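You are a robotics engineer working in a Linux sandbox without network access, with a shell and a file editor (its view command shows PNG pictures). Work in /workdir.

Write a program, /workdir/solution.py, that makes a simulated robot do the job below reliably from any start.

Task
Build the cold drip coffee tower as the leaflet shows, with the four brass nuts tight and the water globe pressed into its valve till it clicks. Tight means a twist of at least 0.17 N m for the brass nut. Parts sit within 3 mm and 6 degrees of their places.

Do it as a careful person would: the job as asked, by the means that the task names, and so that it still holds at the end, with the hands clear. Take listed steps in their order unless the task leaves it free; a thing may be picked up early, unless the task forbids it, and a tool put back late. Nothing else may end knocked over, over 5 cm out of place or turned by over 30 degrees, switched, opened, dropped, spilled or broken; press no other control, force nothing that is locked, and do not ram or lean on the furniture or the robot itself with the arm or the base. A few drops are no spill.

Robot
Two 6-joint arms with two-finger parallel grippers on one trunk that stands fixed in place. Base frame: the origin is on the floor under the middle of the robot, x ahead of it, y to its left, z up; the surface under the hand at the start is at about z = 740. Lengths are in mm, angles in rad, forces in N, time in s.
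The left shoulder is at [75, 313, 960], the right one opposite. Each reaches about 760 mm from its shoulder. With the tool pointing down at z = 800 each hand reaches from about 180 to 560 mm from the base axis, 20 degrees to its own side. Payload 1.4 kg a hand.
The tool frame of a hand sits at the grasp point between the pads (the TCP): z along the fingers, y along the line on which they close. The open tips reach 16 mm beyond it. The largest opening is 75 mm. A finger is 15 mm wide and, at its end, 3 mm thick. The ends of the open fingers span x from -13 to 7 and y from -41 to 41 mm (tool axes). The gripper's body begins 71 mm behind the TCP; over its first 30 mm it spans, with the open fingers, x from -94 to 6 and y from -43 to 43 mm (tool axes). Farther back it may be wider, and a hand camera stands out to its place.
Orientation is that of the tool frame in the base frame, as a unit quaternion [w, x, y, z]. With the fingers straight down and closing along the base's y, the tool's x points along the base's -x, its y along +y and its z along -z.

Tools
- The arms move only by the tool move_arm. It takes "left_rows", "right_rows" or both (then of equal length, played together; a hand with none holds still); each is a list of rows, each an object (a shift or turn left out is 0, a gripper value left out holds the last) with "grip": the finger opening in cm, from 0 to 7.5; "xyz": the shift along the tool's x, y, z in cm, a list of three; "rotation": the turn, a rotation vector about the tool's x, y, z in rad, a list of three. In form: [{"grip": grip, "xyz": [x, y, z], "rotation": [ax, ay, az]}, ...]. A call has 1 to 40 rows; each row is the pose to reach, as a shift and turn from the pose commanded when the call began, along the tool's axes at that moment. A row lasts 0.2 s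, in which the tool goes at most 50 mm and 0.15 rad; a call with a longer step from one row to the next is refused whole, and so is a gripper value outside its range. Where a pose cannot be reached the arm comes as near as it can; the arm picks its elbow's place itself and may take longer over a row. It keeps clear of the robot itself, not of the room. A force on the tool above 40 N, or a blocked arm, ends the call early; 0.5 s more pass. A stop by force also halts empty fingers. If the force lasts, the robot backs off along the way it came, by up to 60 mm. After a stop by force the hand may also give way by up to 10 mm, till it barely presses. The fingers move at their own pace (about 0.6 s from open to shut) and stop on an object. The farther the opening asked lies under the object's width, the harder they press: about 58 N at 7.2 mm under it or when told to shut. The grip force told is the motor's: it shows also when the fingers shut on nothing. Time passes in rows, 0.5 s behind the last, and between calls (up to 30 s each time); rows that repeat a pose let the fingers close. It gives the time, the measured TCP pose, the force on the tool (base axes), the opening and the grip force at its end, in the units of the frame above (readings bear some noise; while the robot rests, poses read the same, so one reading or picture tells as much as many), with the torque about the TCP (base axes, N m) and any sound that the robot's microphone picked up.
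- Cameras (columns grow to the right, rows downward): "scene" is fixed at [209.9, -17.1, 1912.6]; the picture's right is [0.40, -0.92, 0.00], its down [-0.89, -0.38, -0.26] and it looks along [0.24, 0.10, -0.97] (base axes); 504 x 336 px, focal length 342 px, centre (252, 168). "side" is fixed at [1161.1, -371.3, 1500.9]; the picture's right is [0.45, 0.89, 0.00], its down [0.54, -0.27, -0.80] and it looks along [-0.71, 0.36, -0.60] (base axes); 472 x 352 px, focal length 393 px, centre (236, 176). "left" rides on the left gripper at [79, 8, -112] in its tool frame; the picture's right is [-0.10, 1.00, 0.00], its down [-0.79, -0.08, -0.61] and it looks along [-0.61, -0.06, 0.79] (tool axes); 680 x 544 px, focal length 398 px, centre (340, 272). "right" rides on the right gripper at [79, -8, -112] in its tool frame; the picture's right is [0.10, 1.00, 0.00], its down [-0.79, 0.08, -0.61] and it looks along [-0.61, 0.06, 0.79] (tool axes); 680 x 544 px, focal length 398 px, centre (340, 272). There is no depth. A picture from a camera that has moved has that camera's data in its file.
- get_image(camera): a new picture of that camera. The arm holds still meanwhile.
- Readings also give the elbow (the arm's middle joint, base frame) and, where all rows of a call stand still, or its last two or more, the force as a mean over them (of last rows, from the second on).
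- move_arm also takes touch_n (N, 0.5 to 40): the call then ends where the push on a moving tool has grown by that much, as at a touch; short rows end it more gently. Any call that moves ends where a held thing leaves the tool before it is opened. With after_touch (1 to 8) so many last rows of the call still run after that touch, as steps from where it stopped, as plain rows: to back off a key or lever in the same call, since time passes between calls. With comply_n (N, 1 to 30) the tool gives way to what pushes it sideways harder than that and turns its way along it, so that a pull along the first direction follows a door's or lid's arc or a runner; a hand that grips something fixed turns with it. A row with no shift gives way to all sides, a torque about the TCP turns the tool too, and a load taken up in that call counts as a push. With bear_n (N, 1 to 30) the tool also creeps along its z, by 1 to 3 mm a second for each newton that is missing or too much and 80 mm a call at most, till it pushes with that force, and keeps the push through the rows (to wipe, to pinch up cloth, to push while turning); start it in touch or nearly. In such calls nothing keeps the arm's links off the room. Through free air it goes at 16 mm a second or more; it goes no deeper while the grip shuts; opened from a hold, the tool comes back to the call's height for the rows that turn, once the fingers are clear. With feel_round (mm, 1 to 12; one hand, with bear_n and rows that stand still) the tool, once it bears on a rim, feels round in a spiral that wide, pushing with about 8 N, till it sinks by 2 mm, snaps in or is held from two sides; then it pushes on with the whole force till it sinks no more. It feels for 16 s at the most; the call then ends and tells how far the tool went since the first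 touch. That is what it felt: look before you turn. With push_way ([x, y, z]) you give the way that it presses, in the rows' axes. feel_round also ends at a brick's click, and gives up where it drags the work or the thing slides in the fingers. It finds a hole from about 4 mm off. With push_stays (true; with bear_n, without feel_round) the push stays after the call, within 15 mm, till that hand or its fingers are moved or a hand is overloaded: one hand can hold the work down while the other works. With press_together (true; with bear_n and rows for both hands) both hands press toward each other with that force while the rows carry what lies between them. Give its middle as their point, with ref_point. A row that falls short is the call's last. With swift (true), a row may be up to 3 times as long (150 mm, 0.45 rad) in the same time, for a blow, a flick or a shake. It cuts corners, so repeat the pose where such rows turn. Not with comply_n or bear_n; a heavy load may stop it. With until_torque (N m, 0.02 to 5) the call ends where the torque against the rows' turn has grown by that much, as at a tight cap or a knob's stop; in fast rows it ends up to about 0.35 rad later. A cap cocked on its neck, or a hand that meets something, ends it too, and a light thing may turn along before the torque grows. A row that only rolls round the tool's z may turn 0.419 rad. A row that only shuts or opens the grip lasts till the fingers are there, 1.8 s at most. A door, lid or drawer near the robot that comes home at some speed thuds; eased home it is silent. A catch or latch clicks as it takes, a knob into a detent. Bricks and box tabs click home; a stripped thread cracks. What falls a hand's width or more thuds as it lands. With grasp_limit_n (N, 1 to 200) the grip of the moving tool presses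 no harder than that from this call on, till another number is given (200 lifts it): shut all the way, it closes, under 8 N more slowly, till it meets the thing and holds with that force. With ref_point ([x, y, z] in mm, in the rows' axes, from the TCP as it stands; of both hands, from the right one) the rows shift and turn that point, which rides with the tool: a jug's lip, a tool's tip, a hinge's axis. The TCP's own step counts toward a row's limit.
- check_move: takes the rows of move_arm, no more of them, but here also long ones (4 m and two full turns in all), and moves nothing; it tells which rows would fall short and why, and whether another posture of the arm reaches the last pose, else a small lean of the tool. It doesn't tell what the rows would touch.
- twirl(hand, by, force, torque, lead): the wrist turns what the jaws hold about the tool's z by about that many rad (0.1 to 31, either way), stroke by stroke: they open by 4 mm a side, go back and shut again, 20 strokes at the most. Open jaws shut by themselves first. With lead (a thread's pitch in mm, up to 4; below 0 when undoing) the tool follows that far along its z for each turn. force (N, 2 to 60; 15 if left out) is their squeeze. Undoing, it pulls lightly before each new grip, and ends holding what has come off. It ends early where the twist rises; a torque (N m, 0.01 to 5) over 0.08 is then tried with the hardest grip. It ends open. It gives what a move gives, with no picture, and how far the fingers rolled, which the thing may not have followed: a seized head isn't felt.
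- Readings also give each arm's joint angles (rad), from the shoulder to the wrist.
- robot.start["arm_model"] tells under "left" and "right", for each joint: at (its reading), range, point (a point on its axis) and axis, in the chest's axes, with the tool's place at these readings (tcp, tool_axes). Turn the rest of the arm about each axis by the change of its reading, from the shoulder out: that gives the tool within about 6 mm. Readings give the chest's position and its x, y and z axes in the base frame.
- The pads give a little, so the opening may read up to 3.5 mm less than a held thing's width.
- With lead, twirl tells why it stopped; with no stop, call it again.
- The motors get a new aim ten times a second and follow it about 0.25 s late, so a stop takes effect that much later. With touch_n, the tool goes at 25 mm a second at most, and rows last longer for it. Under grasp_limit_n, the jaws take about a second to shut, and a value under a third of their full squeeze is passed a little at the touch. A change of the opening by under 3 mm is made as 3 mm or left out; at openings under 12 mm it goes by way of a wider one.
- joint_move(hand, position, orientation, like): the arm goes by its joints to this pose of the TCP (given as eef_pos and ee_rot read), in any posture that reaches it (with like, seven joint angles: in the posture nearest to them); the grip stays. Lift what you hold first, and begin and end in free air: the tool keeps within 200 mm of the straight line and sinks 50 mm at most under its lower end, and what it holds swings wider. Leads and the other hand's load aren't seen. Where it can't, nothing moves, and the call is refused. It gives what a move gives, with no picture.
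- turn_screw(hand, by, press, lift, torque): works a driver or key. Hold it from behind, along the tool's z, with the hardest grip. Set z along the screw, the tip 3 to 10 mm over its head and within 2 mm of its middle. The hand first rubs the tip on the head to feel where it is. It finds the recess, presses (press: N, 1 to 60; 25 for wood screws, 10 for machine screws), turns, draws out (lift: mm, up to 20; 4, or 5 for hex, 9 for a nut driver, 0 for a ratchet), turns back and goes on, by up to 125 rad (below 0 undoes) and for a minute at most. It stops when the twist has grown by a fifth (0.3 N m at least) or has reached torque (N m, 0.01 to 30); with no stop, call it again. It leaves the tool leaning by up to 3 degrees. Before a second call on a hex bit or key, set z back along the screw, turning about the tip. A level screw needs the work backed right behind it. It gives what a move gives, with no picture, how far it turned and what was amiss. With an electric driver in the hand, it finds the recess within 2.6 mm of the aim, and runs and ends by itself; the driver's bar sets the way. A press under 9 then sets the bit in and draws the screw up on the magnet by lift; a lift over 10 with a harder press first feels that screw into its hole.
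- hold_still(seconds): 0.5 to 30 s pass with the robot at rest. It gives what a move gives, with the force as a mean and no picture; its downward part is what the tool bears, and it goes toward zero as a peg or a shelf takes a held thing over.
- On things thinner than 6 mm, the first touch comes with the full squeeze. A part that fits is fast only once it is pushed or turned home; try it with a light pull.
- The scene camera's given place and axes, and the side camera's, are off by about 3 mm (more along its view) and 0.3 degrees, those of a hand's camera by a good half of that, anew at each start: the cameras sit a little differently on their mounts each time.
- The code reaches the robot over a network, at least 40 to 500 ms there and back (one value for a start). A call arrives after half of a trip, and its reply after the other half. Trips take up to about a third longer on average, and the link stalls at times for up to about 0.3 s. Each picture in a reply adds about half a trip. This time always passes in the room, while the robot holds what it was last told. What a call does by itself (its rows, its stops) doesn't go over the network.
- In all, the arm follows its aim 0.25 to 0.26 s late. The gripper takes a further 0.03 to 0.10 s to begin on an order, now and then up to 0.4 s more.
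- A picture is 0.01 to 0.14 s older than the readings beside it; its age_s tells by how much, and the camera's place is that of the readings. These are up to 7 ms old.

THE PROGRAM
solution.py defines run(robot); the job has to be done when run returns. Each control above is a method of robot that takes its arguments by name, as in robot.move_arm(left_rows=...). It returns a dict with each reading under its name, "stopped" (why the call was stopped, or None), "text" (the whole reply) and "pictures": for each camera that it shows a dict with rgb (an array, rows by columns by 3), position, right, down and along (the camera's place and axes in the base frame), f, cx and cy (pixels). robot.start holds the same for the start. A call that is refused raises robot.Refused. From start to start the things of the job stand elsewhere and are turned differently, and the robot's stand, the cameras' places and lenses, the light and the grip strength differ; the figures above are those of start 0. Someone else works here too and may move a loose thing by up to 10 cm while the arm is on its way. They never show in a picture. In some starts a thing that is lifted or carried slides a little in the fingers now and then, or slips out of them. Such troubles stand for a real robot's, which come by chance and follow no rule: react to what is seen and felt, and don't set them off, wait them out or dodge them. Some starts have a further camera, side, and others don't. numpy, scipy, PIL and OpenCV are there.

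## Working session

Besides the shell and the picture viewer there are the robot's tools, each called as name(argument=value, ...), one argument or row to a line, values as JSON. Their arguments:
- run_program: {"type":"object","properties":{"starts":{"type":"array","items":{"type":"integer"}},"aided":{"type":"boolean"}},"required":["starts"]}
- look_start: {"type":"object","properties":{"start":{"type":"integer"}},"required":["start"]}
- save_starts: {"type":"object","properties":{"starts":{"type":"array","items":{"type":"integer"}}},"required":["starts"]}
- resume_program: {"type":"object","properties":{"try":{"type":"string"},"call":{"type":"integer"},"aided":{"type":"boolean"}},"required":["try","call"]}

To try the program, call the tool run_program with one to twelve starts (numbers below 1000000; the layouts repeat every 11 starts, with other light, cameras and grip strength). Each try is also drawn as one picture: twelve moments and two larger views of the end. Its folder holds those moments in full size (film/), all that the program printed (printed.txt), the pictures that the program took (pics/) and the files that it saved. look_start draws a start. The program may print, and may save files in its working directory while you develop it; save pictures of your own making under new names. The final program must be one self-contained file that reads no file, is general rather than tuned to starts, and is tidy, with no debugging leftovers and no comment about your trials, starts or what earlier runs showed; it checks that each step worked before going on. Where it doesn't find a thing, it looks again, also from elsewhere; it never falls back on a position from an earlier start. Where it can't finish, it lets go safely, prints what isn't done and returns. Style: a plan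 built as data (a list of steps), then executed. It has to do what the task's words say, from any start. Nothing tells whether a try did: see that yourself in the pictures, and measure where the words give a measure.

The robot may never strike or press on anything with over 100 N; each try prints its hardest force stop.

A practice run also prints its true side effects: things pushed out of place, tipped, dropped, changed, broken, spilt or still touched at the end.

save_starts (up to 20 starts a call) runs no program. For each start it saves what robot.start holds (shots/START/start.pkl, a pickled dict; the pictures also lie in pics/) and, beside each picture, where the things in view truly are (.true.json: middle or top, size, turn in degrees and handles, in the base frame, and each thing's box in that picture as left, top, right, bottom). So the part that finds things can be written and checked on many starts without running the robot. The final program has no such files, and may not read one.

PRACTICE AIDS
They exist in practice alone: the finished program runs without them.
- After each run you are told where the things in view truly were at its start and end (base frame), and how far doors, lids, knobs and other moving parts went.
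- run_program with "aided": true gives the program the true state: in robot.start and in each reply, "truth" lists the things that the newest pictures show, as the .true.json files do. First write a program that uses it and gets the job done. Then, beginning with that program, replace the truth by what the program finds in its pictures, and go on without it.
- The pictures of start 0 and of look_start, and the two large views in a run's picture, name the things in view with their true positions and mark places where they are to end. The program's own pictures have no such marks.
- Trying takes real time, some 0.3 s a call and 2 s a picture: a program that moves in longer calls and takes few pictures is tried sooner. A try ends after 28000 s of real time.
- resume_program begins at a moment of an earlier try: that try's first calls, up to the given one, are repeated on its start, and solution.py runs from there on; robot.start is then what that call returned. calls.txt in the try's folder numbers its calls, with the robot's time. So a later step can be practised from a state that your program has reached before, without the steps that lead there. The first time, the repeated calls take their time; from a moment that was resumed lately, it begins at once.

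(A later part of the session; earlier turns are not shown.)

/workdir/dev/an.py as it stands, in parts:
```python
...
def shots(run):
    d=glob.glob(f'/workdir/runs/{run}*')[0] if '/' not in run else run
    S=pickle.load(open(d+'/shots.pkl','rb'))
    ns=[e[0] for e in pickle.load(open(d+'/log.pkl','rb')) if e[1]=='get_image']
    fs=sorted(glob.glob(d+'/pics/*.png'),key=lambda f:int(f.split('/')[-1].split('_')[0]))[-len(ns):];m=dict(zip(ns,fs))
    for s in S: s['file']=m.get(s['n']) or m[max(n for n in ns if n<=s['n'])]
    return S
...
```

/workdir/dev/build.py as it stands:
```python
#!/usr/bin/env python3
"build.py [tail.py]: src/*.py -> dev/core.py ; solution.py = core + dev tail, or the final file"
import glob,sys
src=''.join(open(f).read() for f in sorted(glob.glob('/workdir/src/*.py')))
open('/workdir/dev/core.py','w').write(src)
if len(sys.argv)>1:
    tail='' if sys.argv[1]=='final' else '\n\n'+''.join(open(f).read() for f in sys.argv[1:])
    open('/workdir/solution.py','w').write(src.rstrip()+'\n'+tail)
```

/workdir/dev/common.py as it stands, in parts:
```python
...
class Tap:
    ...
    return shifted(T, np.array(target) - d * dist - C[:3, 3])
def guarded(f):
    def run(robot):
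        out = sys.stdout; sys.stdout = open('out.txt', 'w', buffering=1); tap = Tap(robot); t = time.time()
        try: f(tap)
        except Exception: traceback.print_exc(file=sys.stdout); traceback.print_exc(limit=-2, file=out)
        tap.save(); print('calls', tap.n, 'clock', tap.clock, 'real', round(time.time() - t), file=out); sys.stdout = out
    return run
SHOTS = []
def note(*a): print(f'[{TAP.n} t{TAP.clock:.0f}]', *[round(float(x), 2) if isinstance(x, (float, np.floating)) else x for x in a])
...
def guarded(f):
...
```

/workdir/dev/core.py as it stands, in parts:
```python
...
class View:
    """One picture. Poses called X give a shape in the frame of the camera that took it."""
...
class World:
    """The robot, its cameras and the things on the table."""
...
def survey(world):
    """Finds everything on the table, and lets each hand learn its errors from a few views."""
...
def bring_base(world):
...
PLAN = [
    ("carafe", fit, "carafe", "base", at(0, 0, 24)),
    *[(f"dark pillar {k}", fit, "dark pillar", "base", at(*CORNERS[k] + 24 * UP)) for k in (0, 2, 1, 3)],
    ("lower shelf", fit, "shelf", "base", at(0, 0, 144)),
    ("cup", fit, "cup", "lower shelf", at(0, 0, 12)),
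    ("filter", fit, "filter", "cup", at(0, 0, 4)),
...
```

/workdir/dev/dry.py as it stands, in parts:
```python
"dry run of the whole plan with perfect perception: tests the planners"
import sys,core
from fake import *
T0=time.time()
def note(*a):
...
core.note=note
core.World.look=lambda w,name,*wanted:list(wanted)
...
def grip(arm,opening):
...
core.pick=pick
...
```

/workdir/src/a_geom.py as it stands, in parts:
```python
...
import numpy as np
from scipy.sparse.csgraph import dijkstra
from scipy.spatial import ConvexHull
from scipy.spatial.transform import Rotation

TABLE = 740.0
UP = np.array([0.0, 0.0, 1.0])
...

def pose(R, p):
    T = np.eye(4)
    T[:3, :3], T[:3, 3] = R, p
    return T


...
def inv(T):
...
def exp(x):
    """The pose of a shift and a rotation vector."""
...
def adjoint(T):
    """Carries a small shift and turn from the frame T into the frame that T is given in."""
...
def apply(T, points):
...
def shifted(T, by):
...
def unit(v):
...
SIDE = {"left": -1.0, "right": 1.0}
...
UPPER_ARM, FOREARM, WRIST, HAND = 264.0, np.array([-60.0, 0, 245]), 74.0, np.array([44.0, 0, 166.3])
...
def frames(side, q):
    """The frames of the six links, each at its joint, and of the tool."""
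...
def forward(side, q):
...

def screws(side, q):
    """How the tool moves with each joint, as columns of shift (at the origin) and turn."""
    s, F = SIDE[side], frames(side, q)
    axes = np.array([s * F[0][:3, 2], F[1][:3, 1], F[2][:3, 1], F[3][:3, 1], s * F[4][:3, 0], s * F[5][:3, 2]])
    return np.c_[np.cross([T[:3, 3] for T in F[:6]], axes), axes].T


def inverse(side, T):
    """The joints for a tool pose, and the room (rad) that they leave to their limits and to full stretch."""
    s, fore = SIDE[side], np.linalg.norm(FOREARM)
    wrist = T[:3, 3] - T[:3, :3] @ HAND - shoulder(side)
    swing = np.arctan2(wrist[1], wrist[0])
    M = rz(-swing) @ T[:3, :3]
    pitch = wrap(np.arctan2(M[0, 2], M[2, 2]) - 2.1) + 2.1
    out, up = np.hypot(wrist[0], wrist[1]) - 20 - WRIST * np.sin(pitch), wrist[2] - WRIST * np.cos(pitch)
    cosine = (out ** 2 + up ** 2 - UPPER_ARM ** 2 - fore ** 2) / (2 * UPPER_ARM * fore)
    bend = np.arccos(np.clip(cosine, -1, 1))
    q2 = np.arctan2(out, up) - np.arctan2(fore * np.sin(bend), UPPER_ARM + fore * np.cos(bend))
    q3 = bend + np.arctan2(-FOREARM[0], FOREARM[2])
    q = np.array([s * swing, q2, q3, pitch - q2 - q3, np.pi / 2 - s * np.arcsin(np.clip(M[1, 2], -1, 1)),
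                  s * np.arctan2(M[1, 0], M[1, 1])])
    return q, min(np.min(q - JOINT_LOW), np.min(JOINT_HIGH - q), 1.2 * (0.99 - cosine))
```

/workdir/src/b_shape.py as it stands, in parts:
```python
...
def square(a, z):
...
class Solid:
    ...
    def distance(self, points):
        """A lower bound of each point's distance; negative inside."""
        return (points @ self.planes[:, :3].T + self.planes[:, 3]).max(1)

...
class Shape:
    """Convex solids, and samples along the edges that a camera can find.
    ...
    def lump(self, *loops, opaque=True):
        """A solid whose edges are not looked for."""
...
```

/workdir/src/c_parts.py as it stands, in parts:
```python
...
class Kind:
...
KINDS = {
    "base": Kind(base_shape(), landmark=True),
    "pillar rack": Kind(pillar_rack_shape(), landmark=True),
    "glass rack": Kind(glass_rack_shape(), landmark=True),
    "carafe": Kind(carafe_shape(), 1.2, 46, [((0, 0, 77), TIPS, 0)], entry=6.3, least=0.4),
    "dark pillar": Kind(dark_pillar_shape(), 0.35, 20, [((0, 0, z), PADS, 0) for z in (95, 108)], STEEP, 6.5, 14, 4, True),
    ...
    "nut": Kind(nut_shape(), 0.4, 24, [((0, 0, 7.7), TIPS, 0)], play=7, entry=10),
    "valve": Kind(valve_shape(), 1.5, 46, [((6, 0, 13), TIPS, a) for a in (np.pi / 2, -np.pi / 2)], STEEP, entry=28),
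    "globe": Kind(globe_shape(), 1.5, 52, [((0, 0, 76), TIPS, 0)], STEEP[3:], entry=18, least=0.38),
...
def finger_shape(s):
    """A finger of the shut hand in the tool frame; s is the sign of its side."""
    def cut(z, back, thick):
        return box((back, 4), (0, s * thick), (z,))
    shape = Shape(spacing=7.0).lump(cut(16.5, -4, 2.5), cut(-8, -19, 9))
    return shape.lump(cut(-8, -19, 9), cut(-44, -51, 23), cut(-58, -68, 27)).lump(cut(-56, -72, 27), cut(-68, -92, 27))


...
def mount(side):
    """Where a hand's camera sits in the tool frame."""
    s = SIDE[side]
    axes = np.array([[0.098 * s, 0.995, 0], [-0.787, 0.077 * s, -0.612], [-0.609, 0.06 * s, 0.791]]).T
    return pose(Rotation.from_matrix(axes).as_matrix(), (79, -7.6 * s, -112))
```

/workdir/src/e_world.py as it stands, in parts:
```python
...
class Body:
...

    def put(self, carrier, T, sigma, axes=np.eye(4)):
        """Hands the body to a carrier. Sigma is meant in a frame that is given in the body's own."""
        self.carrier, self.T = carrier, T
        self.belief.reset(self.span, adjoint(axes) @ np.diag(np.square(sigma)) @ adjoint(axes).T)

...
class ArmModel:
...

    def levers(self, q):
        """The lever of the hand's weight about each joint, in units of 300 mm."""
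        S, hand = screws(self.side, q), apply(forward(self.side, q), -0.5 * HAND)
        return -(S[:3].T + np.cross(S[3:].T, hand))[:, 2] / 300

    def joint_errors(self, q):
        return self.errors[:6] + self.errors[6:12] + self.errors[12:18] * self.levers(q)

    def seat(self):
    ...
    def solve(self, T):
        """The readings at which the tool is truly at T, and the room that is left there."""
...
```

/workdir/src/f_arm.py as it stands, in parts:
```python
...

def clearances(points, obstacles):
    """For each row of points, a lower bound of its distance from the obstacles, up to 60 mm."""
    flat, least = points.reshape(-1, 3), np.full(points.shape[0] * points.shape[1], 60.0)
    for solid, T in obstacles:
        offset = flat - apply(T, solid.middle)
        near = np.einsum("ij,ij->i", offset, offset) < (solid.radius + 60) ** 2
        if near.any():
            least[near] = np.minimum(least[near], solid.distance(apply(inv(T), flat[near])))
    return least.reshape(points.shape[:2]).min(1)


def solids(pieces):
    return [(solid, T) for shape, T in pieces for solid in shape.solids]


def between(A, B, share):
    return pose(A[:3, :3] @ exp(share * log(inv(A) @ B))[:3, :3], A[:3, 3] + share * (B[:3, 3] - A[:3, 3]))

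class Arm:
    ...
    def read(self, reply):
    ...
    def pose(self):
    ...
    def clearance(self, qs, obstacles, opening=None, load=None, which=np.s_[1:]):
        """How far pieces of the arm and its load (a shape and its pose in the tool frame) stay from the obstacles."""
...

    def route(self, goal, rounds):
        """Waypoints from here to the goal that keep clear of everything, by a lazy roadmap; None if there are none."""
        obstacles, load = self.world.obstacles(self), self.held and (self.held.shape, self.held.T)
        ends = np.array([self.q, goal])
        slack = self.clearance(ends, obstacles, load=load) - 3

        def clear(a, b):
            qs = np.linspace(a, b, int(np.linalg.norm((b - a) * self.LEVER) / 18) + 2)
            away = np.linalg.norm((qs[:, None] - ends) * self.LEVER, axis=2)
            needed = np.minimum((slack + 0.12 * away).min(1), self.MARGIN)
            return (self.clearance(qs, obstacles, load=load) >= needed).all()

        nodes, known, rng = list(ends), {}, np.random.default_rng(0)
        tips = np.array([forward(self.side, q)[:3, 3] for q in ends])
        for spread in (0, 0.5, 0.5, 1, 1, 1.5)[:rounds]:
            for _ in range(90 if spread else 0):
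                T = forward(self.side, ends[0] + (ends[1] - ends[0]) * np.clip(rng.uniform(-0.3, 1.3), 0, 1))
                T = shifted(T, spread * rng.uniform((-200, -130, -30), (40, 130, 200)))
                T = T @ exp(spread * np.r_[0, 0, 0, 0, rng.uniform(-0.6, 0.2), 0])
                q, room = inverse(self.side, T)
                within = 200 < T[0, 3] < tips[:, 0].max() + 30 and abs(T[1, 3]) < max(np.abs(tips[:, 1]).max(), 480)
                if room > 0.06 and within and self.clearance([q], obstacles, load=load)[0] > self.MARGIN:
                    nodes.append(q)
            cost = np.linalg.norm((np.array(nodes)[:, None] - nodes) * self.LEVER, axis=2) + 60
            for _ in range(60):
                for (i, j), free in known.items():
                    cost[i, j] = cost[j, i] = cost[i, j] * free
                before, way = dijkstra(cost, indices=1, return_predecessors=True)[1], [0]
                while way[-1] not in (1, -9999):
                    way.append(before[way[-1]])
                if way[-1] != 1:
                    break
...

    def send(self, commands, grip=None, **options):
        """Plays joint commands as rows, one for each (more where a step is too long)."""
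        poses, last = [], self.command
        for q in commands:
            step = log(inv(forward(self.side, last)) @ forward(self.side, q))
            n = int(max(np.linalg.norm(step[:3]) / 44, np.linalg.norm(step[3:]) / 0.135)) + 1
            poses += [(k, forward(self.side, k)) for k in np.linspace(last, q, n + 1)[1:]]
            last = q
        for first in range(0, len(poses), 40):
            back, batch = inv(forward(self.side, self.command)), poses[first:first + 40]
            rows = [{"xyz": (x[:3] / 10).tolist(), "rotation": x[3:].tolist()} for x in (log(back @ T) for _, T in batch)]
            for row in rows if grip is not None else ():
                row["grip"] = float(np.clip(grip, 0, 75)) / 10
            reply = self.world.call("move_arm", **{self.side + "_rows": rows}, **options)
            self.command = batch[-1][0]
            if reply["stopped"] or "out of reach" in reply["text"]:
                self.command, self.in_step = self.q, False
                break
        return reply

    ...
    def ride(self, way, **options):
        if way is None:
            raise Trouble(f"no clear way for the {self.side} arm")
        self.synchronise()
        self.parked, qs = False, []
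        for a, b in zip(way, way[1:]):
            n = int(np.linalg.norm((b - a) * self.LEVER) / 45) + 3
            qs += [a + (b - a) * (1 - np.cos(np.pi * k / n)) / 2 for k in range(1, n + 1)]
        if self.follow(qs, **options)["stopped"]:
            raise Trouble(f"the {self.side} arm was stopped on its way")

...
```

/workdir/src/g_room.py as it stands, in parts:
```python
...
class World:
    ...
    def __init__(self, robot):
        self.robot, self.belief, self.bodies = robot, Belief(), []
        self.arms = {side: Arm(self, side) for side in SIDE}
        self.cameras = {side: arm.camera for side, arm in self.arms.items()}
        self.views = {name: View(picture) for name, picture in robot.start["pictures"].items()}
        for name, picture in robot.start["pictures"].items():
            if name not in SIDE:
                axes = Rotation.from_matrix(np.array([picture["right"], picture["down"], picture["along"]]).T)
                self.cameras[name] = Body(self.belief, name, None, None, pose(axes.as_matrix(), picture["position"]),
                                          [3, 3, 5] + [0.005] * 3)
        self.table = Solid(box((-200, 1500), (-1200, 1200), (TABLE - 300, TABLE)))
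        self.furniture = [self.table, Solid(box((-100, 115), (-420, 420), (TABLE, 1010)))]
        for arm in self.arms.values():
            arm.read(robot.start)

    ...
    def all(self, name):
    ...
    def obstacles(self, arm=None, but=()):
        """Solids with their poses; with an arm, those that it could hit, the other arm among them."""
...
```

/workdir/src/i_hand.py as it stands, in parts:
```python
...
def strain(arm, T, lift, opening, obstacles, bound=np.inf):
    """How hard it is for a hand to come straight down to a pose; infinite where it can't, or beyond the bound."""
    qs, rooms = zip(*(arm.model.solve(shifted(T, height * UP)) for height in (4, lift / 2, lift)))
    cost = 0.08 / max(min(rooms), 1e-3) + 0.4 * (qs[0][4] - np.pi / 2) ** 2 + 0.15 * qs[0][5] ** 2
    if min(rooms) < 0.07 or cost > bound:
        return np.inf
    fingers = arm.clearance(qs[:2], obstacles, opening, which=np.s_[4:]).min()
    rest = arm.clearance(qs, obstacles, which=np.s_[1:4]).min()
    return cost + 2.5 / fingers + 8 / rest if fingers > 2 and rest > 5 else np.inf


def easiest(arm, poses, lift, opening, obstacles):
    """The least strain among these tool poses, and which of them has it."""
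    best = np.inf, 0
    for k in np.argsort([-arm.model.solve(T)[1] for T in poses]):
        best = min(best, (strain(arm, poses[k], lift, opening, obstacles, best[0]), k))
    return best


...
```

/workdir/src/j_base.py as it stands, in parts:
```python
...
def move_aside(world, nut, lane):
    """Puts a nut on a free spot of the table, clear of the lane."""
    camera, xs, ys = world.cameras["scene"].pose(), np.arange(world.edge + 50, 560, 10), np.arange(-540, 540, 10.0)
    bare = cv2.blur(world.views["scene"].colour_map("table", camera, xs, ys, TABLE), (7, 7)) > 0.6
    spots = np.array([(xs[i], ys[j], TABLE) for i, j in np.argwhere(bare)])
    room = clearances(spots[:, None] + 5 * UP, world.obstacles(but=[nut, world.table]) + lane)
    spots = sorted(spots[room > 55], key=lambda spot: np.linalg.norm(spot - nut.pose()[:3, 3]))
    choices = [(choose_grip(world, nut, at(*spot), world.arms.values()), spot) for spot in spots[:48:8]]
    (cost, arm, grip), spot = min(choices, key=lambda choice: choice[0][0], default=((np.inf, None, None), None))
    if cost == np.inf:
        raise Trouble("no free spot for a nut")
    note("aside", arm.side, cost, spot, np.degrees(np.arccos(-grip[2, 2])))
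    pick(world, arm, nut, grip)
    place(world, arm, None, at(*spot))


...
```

```bash
cd /workdir && python3 - <<'EOF'
s=open('src/f_arm.py').read()
a=s.index('def clearances');b=s.index('def solids')
s=s[:a]+'''def clearances(points, obstacles):
    """For each row of points, a lower bound of its distance from the obstacles, up to 60 mm."""
    size = min(points.shape[1], 24)
    groups = points[:, np.minimum(np.arange(-(-points.shape[1] // size) * size), points.shape[1] - 1)].reshape(-1, size, 3)
    middles = groups.mean(1)
    spans = np.linalg.norm(groups - middles[:, None], axis=2).max(1)
    balls = np.array([np.r_[apply(T, solid.middle), solid.radius] for solid, T in obstacles])
    near = cdist(balls[:, :3], middles) < balls[:, 3:] + spans + 60
    least = np.full(len(groups), 60.0)
    for k in np.flatnonzero(near.any(1)):
        solid, back, which = obstacles[k][0], inv(obstacles[k][1]), np.flatnonzero(near[k])
        which = which[solid.distance(apply(back, middles[which])) < spans[which] + least[which]]
        least[which] = np.minimum(least[which], solid.distance(apply(back, groups[which])).min(1))
    return least.reshape(len(points), -1).min(1)


'''+s[b:]
a=s.index('        def clear(a, b):');b=s.index('            cost = np.linalg.norm((np.array(nodes)')
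s=s[:a]+'''        def clear(a, b):
            qs = np.linspace(a, b, int(np.linalg.norm((b - a) * self.LEVER) / 18) + 2)
            away = np.linalg.norm((qs[:, None] - ends) * self.LEVER, axis=2)
            needed = np.minimum((slack + 0.1 * np.maximum(away - 100, 0.3 * away)).min(1), self.MARGIN)
            return all((self.clearance(qs[k::4], obstacles, load=load) >= needed[k::4]).all() for k in (2, 0, 1, 3) if k < len(qs))

        nodes, known, rng = list(ends), {}, np.random.default_rng(0)
        tools = [forward(self.side, q) for q in ends]
        far, wide = max(T[0, 3] for T in tools) + 30, max(480, *(abs(T[1, 3]) for T in tools)) + 1
        for spread in (0, 0.5, 0.5, 1, 1, 1.5)[:rounds]:
            poses = [shifted(T, spread * rng.uniform(0, 240) * UP - spread * rng.uniform(0, 160) * unit(T[:3, 2] * (1, 1, 0)))
                     for T in tools * 8]
            for share in np.clip(rng.uniform(-0.3, 1.3, 80), 0, 1):
                T = shifted(forward(self.side, ends[0] + (ends[1] - ends[0]) * share), spread * rng.uniform((-200, -130, -30), (40, 130, 200)))
                poses.append(T @ exp(spread * np.r_[0, 0, 0, 0, rng.uniform(-0.6, 0.2), 0]))
            qs = [q for T in poses if spread and 200 < T[0, 3] < far and abs(T[1, 3]) < wide
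                  for q, room in [inverse(self.side, T)] if room > 0.06]
            nodes += [q for q, room in zip(qs, self.clearance(qs, obstacles, load=load)) if room > self.MARGIN] if qs else []
'''+s[b:]
open('src/f_arm.py','w').write(s)
s=open('src/a_geom.py').read()
s=s.replace("from scipy.spatial import ConvexHull\n","from scipy.spatial import ConvexHull\nfrom scipy.spatial.distance import cdist\n")
s=s.replace('''def pose(R, p):
    T = np.eye(4)
    T[:3, :3], T[:3, 3] = R, p
    return T''','''def pose(R, p):
    T = np.zeros((4, 4))
    T[:3, :3], T[:3, 3], T[3, 3] = R, p, 1
    return T''')
open('src/a_geom.py','w').write(s)
s=open('src/b_shape.py').read()
s=s.replace("return (points @ self.planes[:, :3].T + self.planes[:, 3]).max(1)","return (points @ self.planes[:, :3].T + self.planes[:, 3]).max(-1)")
open('src/b_shape.py','w').write(s)
s=open('src/e_world.py').read()
a=s.index('    def levers');b=s.index('    def joint_errors')
s=s[:a]+'''    def levers(self, q):
        """The lever of the hand's weight about each joint, in units of 300 mm."""
        F = frames(self.side, q)
        hand, (x, y, _) = apply(F[6], -0.5 * HAND), axes(self.side, F).T
        dx, dy, _ = np.array([hand - T[:3, 3] for T in F[:6]]).T
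        return (y * dx - x * dy) / 300

'''+s[b:]
open('src/e_world.py','w').write(s)
s=open('src/a_geom.py').read()
a=s.index('def screws');b=s.index('def inverse')
s=s[:a]+'''def axes(side, F):
    """The directions of the joints' axes, given the links' frames."""
    s = SIDE[side]
    return np.array([s * F[0][:3, 2], F[1][:3, 1], F[2][:3, 1], F[3][:3, 1], s * F[4][:3, 0], s * F[5][:3, 2]])


def screws(side, q):
    """How the tool moves with each joint, as columns of shift (at the origin) and turn."""
    F = frames(side, q)
    return np.c_[np.cross([T[:3, 3] for T in F[:6]], axes(side, F)), axes(side, F)].T


'''+s[b:]
open('src/a_geom.py','w').write(s)
s=open('src/c_parts.py').read()
s=s.replace("shape = Shape(spacing=7.0).lump(cut(16.5","shape = Shape().lump(cut(16.5").replace("    axes = np.array([[0.098","    R = np.array([[0.098").replace("Rotation.from_matrix(axes).as_matrix(), (79","Rotation.from_matrix(R).as_matrix(), (79")
open('src/c_parts.py','w').write(s)
s=open('src/g_room.py').read()
s=s.replace("axes = Rotation.from_matrix(np.array([picture","turn = Rotation.from_matrix(np.array([picture").replace("pose(axes.as_matrix()","pose(turn.as_matrix()")
open('src/g_room.py','w').write(s)
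s=open('src/e_world.py').read()
s=s.replace("sigma, axes=np.eye(4))","sigma, frame=np.eye(4))").replace("adjoint(axes) @ np.diag(np.square(sigma)) @ adjoint(axes).T","adjoint(frame) @ np.diag(np.square(sigma)) @ adjoint(frame).T")
open('src/e_world.py','w').write(s)
s=open('src/i_hand.py').read()
s=s.replace("return cost + 2.5 / fingers + 8 / rest if fingers > 2 and rest > 5 else np.inf","return cost + max(3 / fingers - 0.6, 0) + max(8 / rest - 0.3, 0) if fingers > 2 and rest > 5 else np.inf")
s=s.replace('''    for k in np.argsort([-arm.model.solve(T)[1] for T in poses]):
        best = min(best, (strain(arm, poses[k], lift, opening, obstacles, best[0]), k))''','''    for room, k in sorted(((inverse(arm.side, T)[1], k) for k, T in enumerate(poses)), reverse=True):
        if room > 0:
            best = min(best, (strain(arm, poses[k], lift, opening, obstacles, best[0]), k))''')
open('src/i_hand.py','w').write(s)
s=open('src/j_base.py').read()
s=s.replace("spots[:48:8]","spots[:40:10]")
open('src/j_base.py','w').write(s)
EOF
python3 dev/build.py; cd dev; export OMP_NUM_THREADS=1 OPENBLAS_NUM_THREADS=1; (python3 dry.py 0 > /tmp/a.txt & python3 dry.py 4 > /tmp/b.txt; wait; cat /tmp/a.txt /tmp/b.txt)
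```

```text
start 0
start 4Traceback (most recent call last):
  File "/workdir/dev/dry.py", line 20, in <module>
    survey(w);done={'base':bring_base(w)}
    ~~~~~~^^^
  File "/workdir/dev/core.py", line 1154, in survey
    places = candidates(world, "scene", name, (570, 0), (310, 580))
  File "/workdir/dev/core.py", line 1142, in candidates
    return [T for merit, T in found[:12] if merit > 0.6 and clearances(apply(T, [[(0, 0, 5)]]), taken)[0] > 5]
                                                            ~~~~~~~~~~^^^^^^^^^^^^^^^^^^^^^^^^^^^^^^^^
  File "/workdir/dev/core.py", line 798, in clearances
    near = cdist(balls[:, :3], middles) < balls[:, 3:] + spans + 60
                 ~~~~~^^^^^^^
IndexError: too many indices for array: array is 1-dimensional, but 2 were indexed
Traceback (most recent call last):
  File "/workdir/dev/dry.py", line 20, in <module>
    survey(w);done={'base':bring_base(w)}
    ~~~~~~^^^
  File "/workdir/dev/core.py", line 1154, in survey
    places = candidates(world, "scene", name, (570, 0), (310, 580))
  File "/workdir/dev/core.py", line 1142, in candidates
    return [T for merit, T in found[:12] if merit > 0.6 and clearances(apply(T, [[(0, 0, 5)]]), taken)[0] > 5]
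                                                            ~~~~~~~~~~^^^^^^^^^^^^^^^^^^^^^^^^^^^^^^^^
  File "/workdir/dev/core.py", line 798, in clearances
    near = cdist(balls[:, :3], middles) < balls[:, 3:] + spans + 60
                 ~~~~~^^^^^^^
IndexError: too many indices for array: array is 1-dimensional, but 2 were indexed
```

```bash
cd /workdir && sed -i 's/for solid, T in obstacles\])$/for solid, T in obstacles]).reshape(-1, 4)/' src/f_arm.py && python3 dev/build.py; cd dev; export OMP_NUM_THREADS=1 OPENBLAS_NUM_THREADS=1; (python3 dry.py 0 > /tmp/a.txt & python3 dry.py 4 > /tmp/b.txt; wait; cat /tmp/a.txt /tmp/b.txt)
```

```text
start 0
  [5s t39] aside left 0.25 [334. 120. 740.] 16.0
  [8s t67] aside right 0.25 [ 334. -100.  740.] 16.0
  [11s t100] aside right 0.25 [ 414. -250.  740.] 16.0
TROUBLE no clear way for the right arm ['<module>', 'bring_base', 'move_aside', 'place', 'align', 'travel', 'ride']
start 4
  [5s t42] aside left 0.23 [410. 500. 740.] 16.0
TROUBLE no clear way for the left arm ['<module>', 'bring_base', 'move_aside', 'place', 'align', 'travel', 'ride']
```

```bash
cd /workdir && python3 - <<'EOF'
s=open('src/f_arm.py').read()
a=s.index('    def route(');b=s.index('    def send(')
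s=s[:a]+'''    def length(self, steps):
        """About how far the hand goes with these changes of the joints."""
        return np.linalg.norm(steps * self.LEVER, axis=-1)

    def detours(self, ends, spread, rng):
        """Random postures over and beside the way between two, the nearest first."""
        tools = [forward(self.side, q) for q in ends]
        far, wide = max(T[0, 3] for T in tools) + 30, max(480, *(abs(T[1, 3]) for T in tools)) + 1
        poses = [shifted(T, spread * (rng.uniform(0, 240) * UP - rng.uniform(0, 160) * unit(T[:3, 2] * (1, 1, 0))))
                 for T in tools * 8]
        for share in np.clip(rng.uniform(-0.3, 1.3, 50), 0, 1):
            T = forward(self.side, ends[0] + (ends[1] - ends[0]) * share)
            T = shifted(T, spread * rng.uniform((-200, -130, -30), (40, 130, 240)))
            poses.append(T @ exp(spread * np.r_[0, 0, 0, 0, rng.uniform(-0.5, 0.3), 0]))
        solutions = [inverse(self.side, T) for T in poses if 200 < T[0, 3] < far and abs(T[1, 3]) < wide]
        return sorted((q for q, room in solutions if room > 0.06), key=lambda q: self.length(q - ends).sum())

    def route(self, goal, rounds):
        """Waypoints from here to the goal that keep clear of everything; None if none are found."""
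        obstacles, load = self.world.obstacles(self), self.held and (self.held.shape, self.held.T)
        ends = np.array([self.q, goal])
        slack = self.clearance(ends, obstacles, load=load) - 3

        def clear(a, b):
            qs = np.linspace(a, b, int(self.length(b - a) / 18) + 4)
            away = self.length(qs[:, None] - ends)
            needed = np.minimum((slack + 0.1 * np.maximum(away - 100, 0.3 * away)).min(1), self.MARGIN)
            return all((self.clearance(qs[k::4], obstacles, load=load) >= needed[k::4]).all() for k in (2, 0, 1, 3))

        def shortened(way):
            skip = next((k for k in range(len(way) - 1, 1, -1) if clear(way[0], way[k])), 1)
            return way if len(way) < 3 else way[:1] + shortened(way[skip:])

        if clear(*ends):
            return list(ends)
        trees, rng = ([[ends[0]]], [[ends[1]]]), np.random.default_rng(0)
        for spread in (0.4, 0.7, 1, 1, 1.3, 1.6)[:rounds]:
            for q in self.detours(ends, spread, rng):
                if self.clearance([q], obstacles, load=load)[0] > self.MARGIN:
                    nearest = [sorted(tree, key=lambda way: self.length(way[-1] - q))[:2] for tree in trees]
                    ways = [next((way + [q] for way in near if clear(way[-1], q)), None) for near in nearest]
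                    if all(ways):
                        return shortened(ways[0] + ways[1][-2::-1])
                    for tree, way in zip(trees, ways):
                        tree += [way] if way else []
        return None

'''+s[b:]
s=s.replace("n = int(np.linalg.norm((b - a) * self.LEVER) / 45) + 3","n = int(self.length(b - a) / 45) + 3")
open('src/f_arm.py','w').write(s)
s=open('src/a_geom.py').read()
s=s.replace("from scipy.sparse.csgraph import dijkstra\n","")
open('src/a_geom.py','w').write(s)
EOF
python3 dev/build.py; cd dev; export OMP_NUM_THREADS=1 OPENBLAS_NUM_THREADS=1; (python3 dry.py 0 > /tmp/a.txt & python3 dry.py 4 > /tmp/b.txt; wait; cat /tmp/a.txt /tmp/b.txt)
```

```text
start 0
  [5s t40] aside left 0.25 [334. 120. 740.] 16.0
  [7s t67] aside right 0.25 [ 334. -100.  740.] 16.0
  [10s t101] aside right 0.25 [ 414. -250.  740.] 16.0
  [12s t128] drag right 0.62 36.0
  [12s t158] base at [412.  -0. 740.] -60.16 [412.   0. 740.] -60.16
  [12s t158] fit carafe right 0.29 23.0
  [16s t188] fit dark pillar left 0.54 37.0
  [18s t234] fit dark pillar left 0.39 23.0
  [20s t267] fit dark pillar left 0.45 30.0
  [23s t313] fit dark pillar left 0.36 23.0
  [26s t347] fit shelf left 0.45 37.0
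  [27s t378] fit cup right 0.58 58.0
  [28s t423] fit filter right 0.4 44.0
  [29s t456] fit pale pillar left 0.67 51.0
  [30s t499] fit pale pillar left 0.52 30.0
  [32s t532] fit pale pillar left 0.57 44.0
  [35s t579] fit pale pillar left 0.45 30.0
  [36s t613] fit shelf left 0.46 37.0
  [38s t654] fit nut right 0.6 44.0
  [41s t701] fit nut right 0.46 30.0
  [43s t731] fit nut left 0.58 37.0
  [45s t773] fit nut left 0.73 51.0
TROUBLE no grip takes the valve to its place ['<module>', 'fit']
start 4
  [5s t42] aside left 0.23 [410. 500. 740.] 16.0
  [8s t78] aside left 0.24 [400. 170. 740.] 16.0
  [10s t106] aside right 0.27 [ 460. -410.  740.] 16.0
  [13s t146] drag left 0.85 36.0
  [13s t181] base at [424.  12. 740.] -48.16 [424.  12. 740.] -48.16
  [14s t181] fit carafe right 0.32 23.0
  [18s t221] fit dark pillar left 0.49 37.0
  [19s t266] fit dark pillar left 0.35 23.0
  [22s t299] fit dark pillar left 0.46 37.0
  [24s t344] fit dark pillar left 0.36 23.0
  [27s t376] fit shelf left 0.4 37.0
  [28s t406] fit cup right 0.38 44.0
  [29s t447] fit filter right 0.52 37.0
  [30s t482] fit pale pillar left 0.6 51.0
  [31s t525] fit pale pillar left 0.45 30.0
  [32s t561] fit pale pillar left 0.56 51.0
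  [34s t606] fit pale pillar left 0.43 30.0
  [35s t641] fit shelf left 0.45 37.0
  [37s t675] fit nut right 0.59 44.0
  [40s t718] fit nut right 0.43 37.0
  [41s t750] fit nut left 0.43 37.0
  [42s t784] fit nut left 0.56 44.0
TROUBLE no grip takes the valve to its place ['<module>', 'fit']
```

```bash
cd /workdir && sed -i 's/for a in (np.pi \/ 2, -np.pi \/ 2)\], STEEP, entry=28)/for a in (np.pi \/ 2, -np.pi \/ 2)], STEEP, 4.5, 28)/' src/c_parts.py && python3 - <<'EOF'
s=open('dev/common.py').read()
a=s.index('def guarded(f):');b=s.index('SHOTS = []')
s=s[:a]+s[b:]
s+='''class Keep(pickle.Pickler):
    def persistent_id(s, o):
        if isinstance(o, type) and globals().get(o.__name__) is o and o.__module__ == Tap.__module__: return ('cls', o.__name__)
        if isinstance(o, Tap): return ('robot',)
        if isinstance(o, View): return ('view', cv2.imencode('.png', o.rgb if o.rgb.shape[1] < 600 else o.rgb * 0)[1].tobytes(), o.f, *map(float, o.centre + .5))
        for n, k in KINDS.items():
            if o is k: return ('kind', n)
            if o is k.shape: return ('shape', n)
class Load(pickle.Unpickler):
    def persistent_load(s, p):
        if p[0] == 'view': return View(dict(rgb=cv2.imdecode(np.frombuffer(p[1], np.uint8), 1), f=p[2], cx=p[3], cy=p[4]))
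        return {'cls': lambda: globals()[p[1]], 'robot': lambda: TAP, 'kind': lambda: KINDS[p[1]], 'shape': lambda: KINDS[p[1]].shape}[p[0]]()
def keep(label, *state):
    Keep(open(f'state_{TAP.n}_{label.replace(" ", "_")}.pkl', 'wb')).dump((TAP.n, state))
def load(path):
    TAP.n, state = Load(open(path, 'rb')).load(); return state
'''
open('dev/common.py','w').write(s)
EOF
cat > dev/x4.py <<'EOF'
@guarded
def run(robot):
    w = World(robot); survey(w); keep('survey', w, {}); done = {'base': bring_base(w)}; keep('base', w, done)
    for label, skill, name, on, seat in PLAN[:3]:
        done[label] = skill(w, name, done[on], seat); keep(label, w, done)
EOF
python3 dev/build.py dev/common.py dev/x4.py
cd dev; export OMP_NUM_THREADS=1 OPENBLAS_NUM_THREADS=1; (python3 dry.py 0 > /tmp/a.txt & python3 dry.py 8 > /tmp/b.txt; wait; tail -4 /tmp/a.txt; cat /tmp/b.txt)
```

```text
  [48s t773] fit nut left 0.73 51.0
  [50s t819] fit valve right 0.92 65.0
  [53s t858] fit globe right 0.56 72.0
  [54s t895] fit lid right 0.62 52.0
start 8
  [7s t49] aside left 1.1 [470. 460. 740.] 16.0
  [9s t80] aside right 0.36 [ 550. -310.  740.] 37.0
  [11s t113] aside right 0.3 [ 450. -420.  740.] 23.0
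  [13s t143] aside right 0.38 [ 540. -420.  740.] 37.0
  [14s t173] drag left 0.98 51.0
  [15s t224] base at [436.  24. 740.] -84.16 [436.  24. 740.] -84.16
  [15s t224] fit carafe right 0.34 30.0
  [19s t261] fit dark pillar left 0.79 44.0
  [23s t308] fit dark pillar left 0.42 23.0
  [26s t344] fit dark pillar left 0.5 30.0
  [28s t388] fit dark pillar left 0.48 23.0
  [31s t422] fit shelf left 0.86 44.0
  [34s t464] fit cup right 0.59 65.0
  [35s t510] fit filter right 0.5 44.0
  [36s t545] fit pale pillar left 1.02 58.0
  [38s t589] fit pale pillar left 0.56 37.0
  [39s t620] fit pale pillar left 0.69 44.0
  [41s t655] fit pale pillar left 0.63 37.0
  [43s t692] fit shelf left 0.82 37.0
  [46s t724] fit nut right 0.46 44.0
  [47s t767] fit nut right 0.39 37.0
  [48s t807] fit nut left 0.44 37.0
  [49s t840] fit nut right 0.51 44.0
  [51s t884] fit valve right 1.51 65.0
  [53s t919] fit globe right 0.75 80.0
  [55s t955] fit lid right 0.92 52.0
```

run_program(
  starts=[0,4,5],
  aided=true,
)

```text
start 0: the program ran to its end; ended at 373 s after 185 calls; force stops 0; side effects: none; picture: runs/013_start0/film.png
truly, at the start (base frame, mm): stone tower base middle [507.0, 21.0, 754.0], turned -82.0 degrees; amber carafe middle [440.0, -147.0, 785.0], turned -102.0 degrees; dark pillar middle [390.0, 399.0, 825.0], turned -94.0 degrees; pale pillar middle [440.0, 396.0, 825.0], turned -94.0 degrees; dark pillar middle [386.0, 349.0, 825.0], turned -94.0 degrees; pale pillar middle [436.0, 346.0, 825.0], turned -94.0 degrees; dark pillar middle [383.0, 300.0, 825.0], turned -94.0 degrees; pale pillar middle [433.0, 296.0, 825.0], turned -94.0 degrees; dark pillar middle [379.0, 250.0, 825.0], turned -94.0 degrees; pale pillar middle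 [429.0, 246.0, 825.0], turned -94.0 degrees; tower shelf middle [635.0, 226.0, 746.0], turned -2.0 degrees; tower shelf middle [584.0, 385.0, 746.0], turned -7.0 degrees; glass grounds cup middle [659.0, -15.0, 796.0], turned -68.0 degrees; white filter disc middle [544.0, -144.0, 778.0], turned -71.0 degrees; brass drip valve middle [691.0, -90.0, 777.0], turned -68.0 degrees; globe lid middle [520.0, -346.0, 756.0], turned -79.0 degrees
truly, at the end (base frame, mm): stone tower base middle [497.0, 21.0, 754.0], turned -82.0 degrees; amber carafe middle [397.0, 7.0, 796.0], turned -73.0 degrees; dark pillar middle [390.0, 399.0, 825.0], turned -94.0 degrees; pale pillar middle [440.0, 396.0, 825.0], turned -94.0 degrees; dark pillar middle [386.0, 349.0, 825.0], turned -94.0 degrees; pale pillar middle [436.0, 346.0, 825.0], turned -94.0 degrees; dark pillar middle [488.0, -31.0, 843.0], turned -151.0 degrees; pale pillar middle [433.0, 296.0, 825.0], turned -94.0 degrees; dark pillar middle [341.0, 160.0, 750.0], turned -112.0 degrees; pale pillar middle [429.0, 246.0, 825.0], turned -94.0 degrees; tower shelf middle [635.0, 226.0, 746.0], turned -2.0 degrees; tower shelf middle [584.0, 385.0, 746.0], turned -7.0 degrees; glass grounds cup middle [659.0, -15.0, 796.0], turned -68.0 degrees; white filter disc middle [544.0, -144.0, 778.0], turned -71.0 degrees; brass drip valve middle [691.0, -90.0, 777.0], turned -68.0 degrees; globe lid middle [520.0, -346.0, 756.0], turned -79.0 degrees
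calls 185 clock 372.9 real 1280

start 4: the program ran to its end; ended at 415 s after 177 calls; force stops 0; side effects: none; picture: runs/013_start4/film.png
truly, at the start (base frame, mm): stone tower base middle [522.0, 19.0, 754.0], turned -106.0 degrees; amber carafe middle [388.0, -139.0, 785.0], turned -95.0 degrees; dark pillar middle [397.0, 405.0, 825.0], turned -96.0 degrees; pale pillar middle [447.0, 400.0, 825.0], turned -96.0 degrees; dark pillar middle [392.0, 355.0, 825.0], turned -96.0 degrees; pale pillar middle [442.0, 350.0, 825.0], turned -96.0 degrees; dark pillar middle [387.0, 305.0, 825.0], turned -96.0 degrees; pale pillar middle [437.0, 300.0, 825.0], turned -96.0 degrees; dark pillar middle [382.0, 255.0, 825.0], turned -96.0 degrees; pale pillar middle [432.0, 251.0, 825.0], turned -96.0 degrees; tower shelf middle [598.0, 202.0, 746.0], turned 0.0 degrees; tower shelf middle [589.0, 396.0, 746.0], turned -2.0 degrees; glass grounds cup middle [545.0, -156.0, 796.0], turned -91.0 degrees; white filter disc middle [393.0, -250.0, 778.0], turned -81.0 degrees; brass drip valve middle [544.0, -238.0, 777.0], turned -91.0 degrees; globe lid middle [407.0, -337.0, 756.0], turned -69.0 degrees
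truly, at the end (base frame, mm): stone tower base middle [501.0, 8.0, 754.0], turned -106.0 degrees; amber carafe middle [372.0, -15.0, 785.0], turned -85.0 degrees; dark pillar middle [397.0, 405.0, 825.0], turned -96.0 degrees; pale pillar middle [447.0, 400.0, 825.0], turned -96.0 degrees; dark pillar middle [392.0, 355.0, 825.0], turned -96.0 degrees; pale pillar middle [442.0, 350.0, 825.0], turned -96.0 degrees; dark pillar middle [376.0, 93.0, 820.0], turned -141.0 degrees; pale pillar middle [437.0, 300.0, 825.0], turned -96.0 degrees; dark pillar middle [515.0, 122.0, 750.0], turned -76.0 degrees; pale pillar middle [432.0, 251.0, 825.0], turned -96.0 degrees; tower shelf middle [598.0, 202.0, 746.0], turned 0.0 degrees; tower shelf middle [589.0, 396.0, 746.0], turned -2.0 degrees; glass grounds cup middle [545.0, -156.0, 796.0], turned -91.0 degrees; white filter disc middle [393.0, -250.0, 778.0], turned -81.0 degrees; brass drip valve middle [544.0, -238.0, 777.0], turned -91.0 degrees; globe lid middle [407.0, -337.0, 756.0], turned -69.0 degrees
calls 177 clock 414.0 real 1372

start 5: the program ran to its end; ended at 359 s after 174 calls; force stops 0; side effects: none; picture: runs/013_start5/film.png
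truly, at the start (base frame, mm): stone tower base middle [506.0, 78.0, 754.0], turned -107.0 degrees; amber carafe middle [513.0, -141.0, 785.0], turned -94.0 degrees; dark pillar middle [372.0, 389.0, 825.0], turned -97.0 degrees; pale pillar middle [422.0, 383.0, 825.0], turned -97.0 degrees; dark pillar middle [366.0, 339.0, 825.0], turned -97.0 degrees; pale pillar middle [416.0, 334.0, 825.0], turned -97.0 degrees; dark pillar middle [360.0, 290.0, 825.0], turned -97.0 degrees; pale pillar middle [410.0, 284.0, 825.0], turned -97.0 degrees; dark pillar middle [355.0, 240.0, 825.0], turned -97.0 degrees; pale pillar middle [404.0, 234.0, 825.0], turned -97.0 degrees; tower shelf middle [565.0, 262.0, 746.0], turned 3.0 degrees; tower shelf middle [600.0, 415.0, 746.0], turned -1.0 degrees; glass grounds cup middle [689.0, -29.0, 796.0], turned -90.0 degrees; white filter disc middle [396.0, -144.0, 778.0], turned -123.0 degrees; brass drip valve middle [689.0, -111.0, 777.0], turned -90.0 degrees; globe lid middle [504.0, -276.0, 756.0], turned -83.0 degrees
truly, at the end (base frame, mm): stone tower base middle [471.0, 37.0, 754.0], turned -107.0 degrees; amber carafe middle [427.0, 10.0, 813.0], turned -70.0 degrees; dark pillar middle [372.0, 389.0, 825.0], turned -97.0 degrees; pale pillar middle [422.0, 383.0, 825.0], turned -97.0 degrees; dark pillar middle [366.0, 339.0, 825.0], turned -97.0 degrees; pale pillar middle [416.0, 334.0, 825.0], turned -97.0 degrees; dark pillar middle [448.0, 93.0, 843.0], turned -156.0 degrees; pale pillar middle [410.0, 284.0, 825.0], turned -97.0 degrees; dark pillar middle [508.0, -29.0, 843.0], turned -156.0 degrees; pale pillar middle [404.0, 234.0, 825.0], turned -97.0 degrees; tower shelf middle [565.0, 262.0, 746.0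], turned 3.0 degrees; tower shelf middle [600.0, 415.0, 746.0], turned -1.0 degrees; glass grounds cup middle [689.0, -29.0, 796.0], turned -90.0 degrees; white filter disc middle [396.0, -144.0, 778.0], turned -123.0 degrees; brass drip valve middle [689.0, -111.0, 777.0], turned -90.0 degrees; globe lid middle [504.0, -276.0, 756.0], turned -83.0 degrees
calls 174 clock 359.0 real 1208
```

```bash
cd /workdir && cat > dev/o.sh <<'EOF'
#!/bin/bash
# o.sh run [from-pattern] [lines]: the notes of a run
grep -v '^      ' /workdir/runs/$1/out.txt | sed 's/  */ /g;s/\[ /[/g;s/ \]/]/g' | sed -n "/${2:-.}/,\$p" | head -${3:-60} | cut -c1-200
EOF
chmod +x dev/o.sh; dev/o.sh 013_start0 . 75; echo; dev/o.sh 013_start5 drag 22
```

```text
[19 t48] aside left 0.26 [334. 120. 740.] 16.0
[24 t60] pick miss [2.02 -0.04 0.68] [0.07 0.21 -0.25]
[27 t66] closed 22.7 [-0.72 0.8 -0.18] [0.05 0.18 -0.12]
[28 t68] lifted 22.7 [2.4 -2.5 -5.1]
[33 t76] gap [0.05 1.47 -0.39] [0.16 0.3 0.22] [-2.4 0.7 3.6]
[34 t78] gap [0.55 0.26 0.09] [-0.05 0.09 0.13] [0.6 -0.2 -0.6]
[35 t80] gap [0.77 0.39 0.11] [-0.13 0.17 0.21] [0. -0.1 -1.4]
[38 t82] placed nut [0.16 0.2 0.07] [0.16 0.18 -0.03]
[38 t82] aside right 0.25 [334. -100. 740.] 16.0
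[44 t101] pick miss [-0.08 0.27 0.45] [-0.1 0.22 -0.02]
[45 t102] closed 22.3 [-0.55 0. 0.39] [-0.01 0.12 0.12]
[46 t104] lifted 22.3 [-0.8 1.3 -3.5]
[52 t115] gap [-0.25 -0.59 -0.11] [-0.03 -0.05 0.07] [-0.5 -0.1 1.5]
[53 t117] gap [-0.85 -1.52 -0.04] [-0.23 0.33 0.16] [-1.1 -1.1 0.7]
[54 t118] gap [-0.38 -1.57 0.27] [-0.24 0.16 0.13] [0.3 0.1 -0.4]
[57 t121] placed nut [-0.17 -0.45 0.08] [-0.02 0.13 -0.02]
[57 t121] aside right 0.26 [414. -250. 740.] 16.0
[62 t128] pick miss [0.46 -0.8 0.36] [0.04 -0.1 0.04]
[63 t130] closed 22.5 [0.54 -1.77 -0.15] [0.18 -0.06 -0.01]
[64 t132] lifted 22.5 [0.1 -1.4 -3.7]
[71 t149] gap [-0.33 -1.03 0.77] [0.04 -0.1 0.12] [0.3 -0.3 2.2]
[72 t152] gap [-0.23 -0.89 0.32] [-0.08 0.02 -0.] [-0.6 0.2 1.1]
[73 t153] gap [0.42 -1.21 0.37] [-0.06 0.01 -0.12] [0.4 0.7 -1.]
[76 t155] placed nut [0.41 -0.48 0.13] [-0.09 0.07 0.02]
[76 t155] drag left 0.62 36.0
[81 t171] spread 73.3 [-1.23 0.29 -1.57 0. -0. 0.]
[82 t172] lag [-8.31 -1.71 -0.56] [-0.85 -1.03 -0.07] [0. 0. 0.] 73.6
[83 t174] lag [-16.35 -3.51 -1.57] [-2.02 -2.34 0.69] [-2.08 -0.43 0.] 73.8
[84 t176] lag [-15.74 -9.86 -2.49] [-2.88 -1.58 -0.29] [-6.16 -1.31 0.] 74.0
[85 t178] lag [19.91 9.63 0.35] [3.18 2.1 1.1] [-10.1 -3.77 0.] 74.9
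[86 t180] lag [6.53 9.18 -0.68] [2.6 -0.18 0.93] [-5.12 -1.36 0.] 74.7
[87 t181] lag [-4.77 6.66 -0.43] [1.36 -1.77 1.03] [-3.49 0.93 0.] 74.7
[88 t182] lag [4.34 -4.97 2.1] [-0.37 0.94 1.55] [-4.68 2.59 0.] 74.5
[89 t184] lag [-0.36 -4.9 0.91] [-0.69 0.24 1.27] [-3.6 1.35 0.] 74.7
[90 t185] lag [0.06 -4.24 1.29] [-0.72 0.25 1.19] [-3.69 0.13 0.] 74.9
[91 t186] lag [-0.21 -3.86 0.61] [-0.7 0.15 1.06] [-3.67 -0.93 0.] 74.9
[92 t187] lag [1.24 -1.89 0.65] [-0.43 0.46 0.98] [-3.72 -1.9 0.] 74.9
[95 t190] base at [410.53 2.42 740.] -60.6 [412. 0. 740.] -60.16
[95 t190] fit carafe right 0.3 23.0
[101 t204] pick miss [-1.23 -0.9 -0.69] [0.13 0.21 -0.01]
[103 t208] closed 45.4 [-0.69 -0.77 -0.81] [0.03 -0.1 -0.13]
[104 t210] lifted 45.4 [-0.6 0.7 -4.2]
[114 t231] aligned [0.29 -0.35 -1.74] [0.08 -0.08 0.22]
[115 t233] gap [1.93 0.84 5.81] [0.26 -0.52 -0.21] [0.8 -0.6 0.5]
[116 t236] gap [-3.61 -0.8 1.95] [-0.11 0.57 -0.14] [-0.3 -0.6 -4.1]
[116 t236] gap [-3.61 -0.8 1.95] [-0.11 0.57 -0.14] [-0.3 -0.6 -4.1]
[117 t238] gap [-2.88 -0.9 0.] [-0.2 0.52 -0.16] [-0.1 0.2 -0.8]
[118 t239] gap [-2.59 -1.29 0.29] [-0.09 0.51 -0.23] [-1.8 -0.4 -3.3]
[122 t242] placed carafe [0. 0. 0.] [0. 0. 0.]
[122 t242] fit dark pillar left 0.53 37.0
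[127 t251] pick miss [0.97 -0.82 0.72] [0.04 0.26 0.12]
[130 t257] closed 19.1 [0.18 0.78 0.53] [0.01 0.14 -0.26]
[131 t259] lifted 19.1 [0.9 -0.8 -4.5]
[142 t290] aligned [2.56 0.92 -1.83] [-0.03 -0.26 -0.15]
[146 t300] gap [0.62 2.15 13.07] [0.52 0.09 -0.03] [2.2 -1.3 6.9]
[147 t303] gap [0.85 1.38 13.38] [0.37 0.08 -0.13] [0.2 0.6 2.3]
[147 t303] gap [0.85 1.38 13.38] [0.37 0.08 -0.13] [0.2 0.6 2.3]
[148 t306] gap [0.28 0.66 12.85] [0.23 0.07 -0.15] [1.6 -1.4 4.1]
[148 t306] gap [0.28 0.66 12.85] [0.23 0.07 -0.15] [1.6 -1.4 4.1]
[148 t306] gap [0.28 0.66 12.85] [0.23 0.07 -0.15] [1.6 -1.4 4.1]
[149 t308] gap [-0.4 0.44 13.05] [0.37 -0.04 -0.1] [-6.6 3.5 0.8]
[149 t308] gap [-0.4 0.44 13.05] [0.37 -0.04 -0.1] [-6.6 3.5 0.8]
[150 t309] gap [-0.32 1.7 14.23] [0.58 0.05 -0.16] [3.9 -2. -0.8]
[154 t313] placed dark pillar [0.05 0.76 9.07] [-0.15 -0. 0.69]
[154 t313] fit dark pillar left 0.39 23.0
[159 t322] pick miss [2.54 0.32 0.1] [-0. 0.35 0.06]
[163 t331] closed 19.1 [1. -0.59 0.34] [0.04 0.29 0.2]
[164 t334] lifted 19.1 [0.2 -0.6 -2.5]
[174 t352] aligned [-0.59 -0.87 0.93] [-0.08 0.11 0.48]
[178 t363] gap [-0.19 3.22 12.61] [0.69 0.21 0.32] [-1.3 0.8 6.7]
[179 t366] gap [-0.12 3.03 13.05] [0.64 0.07 -0.03] [-2.2 1.7 3.6]
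[179 t366] gap [-0.12 3.03 13.05] [0.64 0.07 -0.03] [-2.2 1.7 3.6]
[180 t368] gap [-1.15 2.62 12.85] [0.65 0.02 0.14] [-2.4 0.4 4.4]
[180 t368] gap [-1.15 2.62 12.85] [0.65 0.02 0.14] [-2.4 0.4 4.4]
[181 t369] gap [-2.08 2.69 13.68] [0.73 0.11 0.23] [-0.9 -1.3 -0.6]

[72 t143] drag left 0.83 26.0
[77 t158] spread 73.4 [-1.18 0.61 -1.98 -0. 0. -0.]
[78 t160] lag [-7.95 -4.84 -0.24] [-0.75 -1.09 0.6] [0. 0. 0.] 73.4
[79 t161] lag [-11.4 -11.52 -1.57] [-3.07 -0.94 -0.06] [-1.99 -1.21 0.] 74.3
[80 t163] lag [-10.26 -13.34 -2.42] [-2.85 -0.64 -0.4] [-4.84 -4.09 0.] 73.9
[81 t165] lag [-5.87 -8.15 -3.95] [-2.07 -0.73 0.17] [-7.4 -7.43 0.] 74.2
[82 t167] lag [-2.5 -4.59 -3.99] [-1.13 -0.29 0.71] [-8.87 -9.46 0.] 74.2
[83 t169] lag [22.12 30.44 -1.86] [5.2 1.8 2.53] [-9.5 -10.61 0.] 75.0
[84 t170] lag [10.19 20.82 -2.65] [4.73 0.97 0.86] [-3.97 -3. 0.] 74.9
[85 t172] lag [-0.32 5.71 -0.73] [1.54 -0.29 0.56] [-1.42 2.2 0.] 74.6
[86 t174] lag [-11.11 -0.61 -1.1] [-0.17 -2.27 0.31] [-1.5 3.63 0.] 74.6
[87 t175] lag [-12.39 -1.26 -5.59] [-0.49 -2.69 1.13] [-4.28 3.47 0.] 74.6
[90 t179] base at [435.24 8.05 740.] -65.32 [412. 0. 740.] -60.16
[90 t179] fit carafe right 0.34 30.0
[96 t193] pick miss [-1.94 0.05 -1.22] [0.19 -0.37 0.29]
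[100 t202] closed 45.4 [-0.35 1.08 -0.17] [0. 0.08 -0.1]
[101 t204] lifted 45.4 [0. 0.9 -4.]
[109 t222] aligned [-0.49 0.64 -0.71] [-0.08 0.03 0.2]
[110 t225] gap [1.41 -0.13 5.18] [0.02 -0.25 -0.06] [1.3 2. 4.7]
[111 t228] gap [1.06 0.46 5.32] [-0. -0.35 -0.05] [-1.2 -2.3 0.9]
[111 t228] gap [1.06 0.46 5.32] [-0. -0.35 -0.05] [-1.2 -2.3 0.9]
[112 t230] gap [0.83 1.09 5.23] [-0.02 -0.34 0.04] [-1.5 -1.6 1.7]
```

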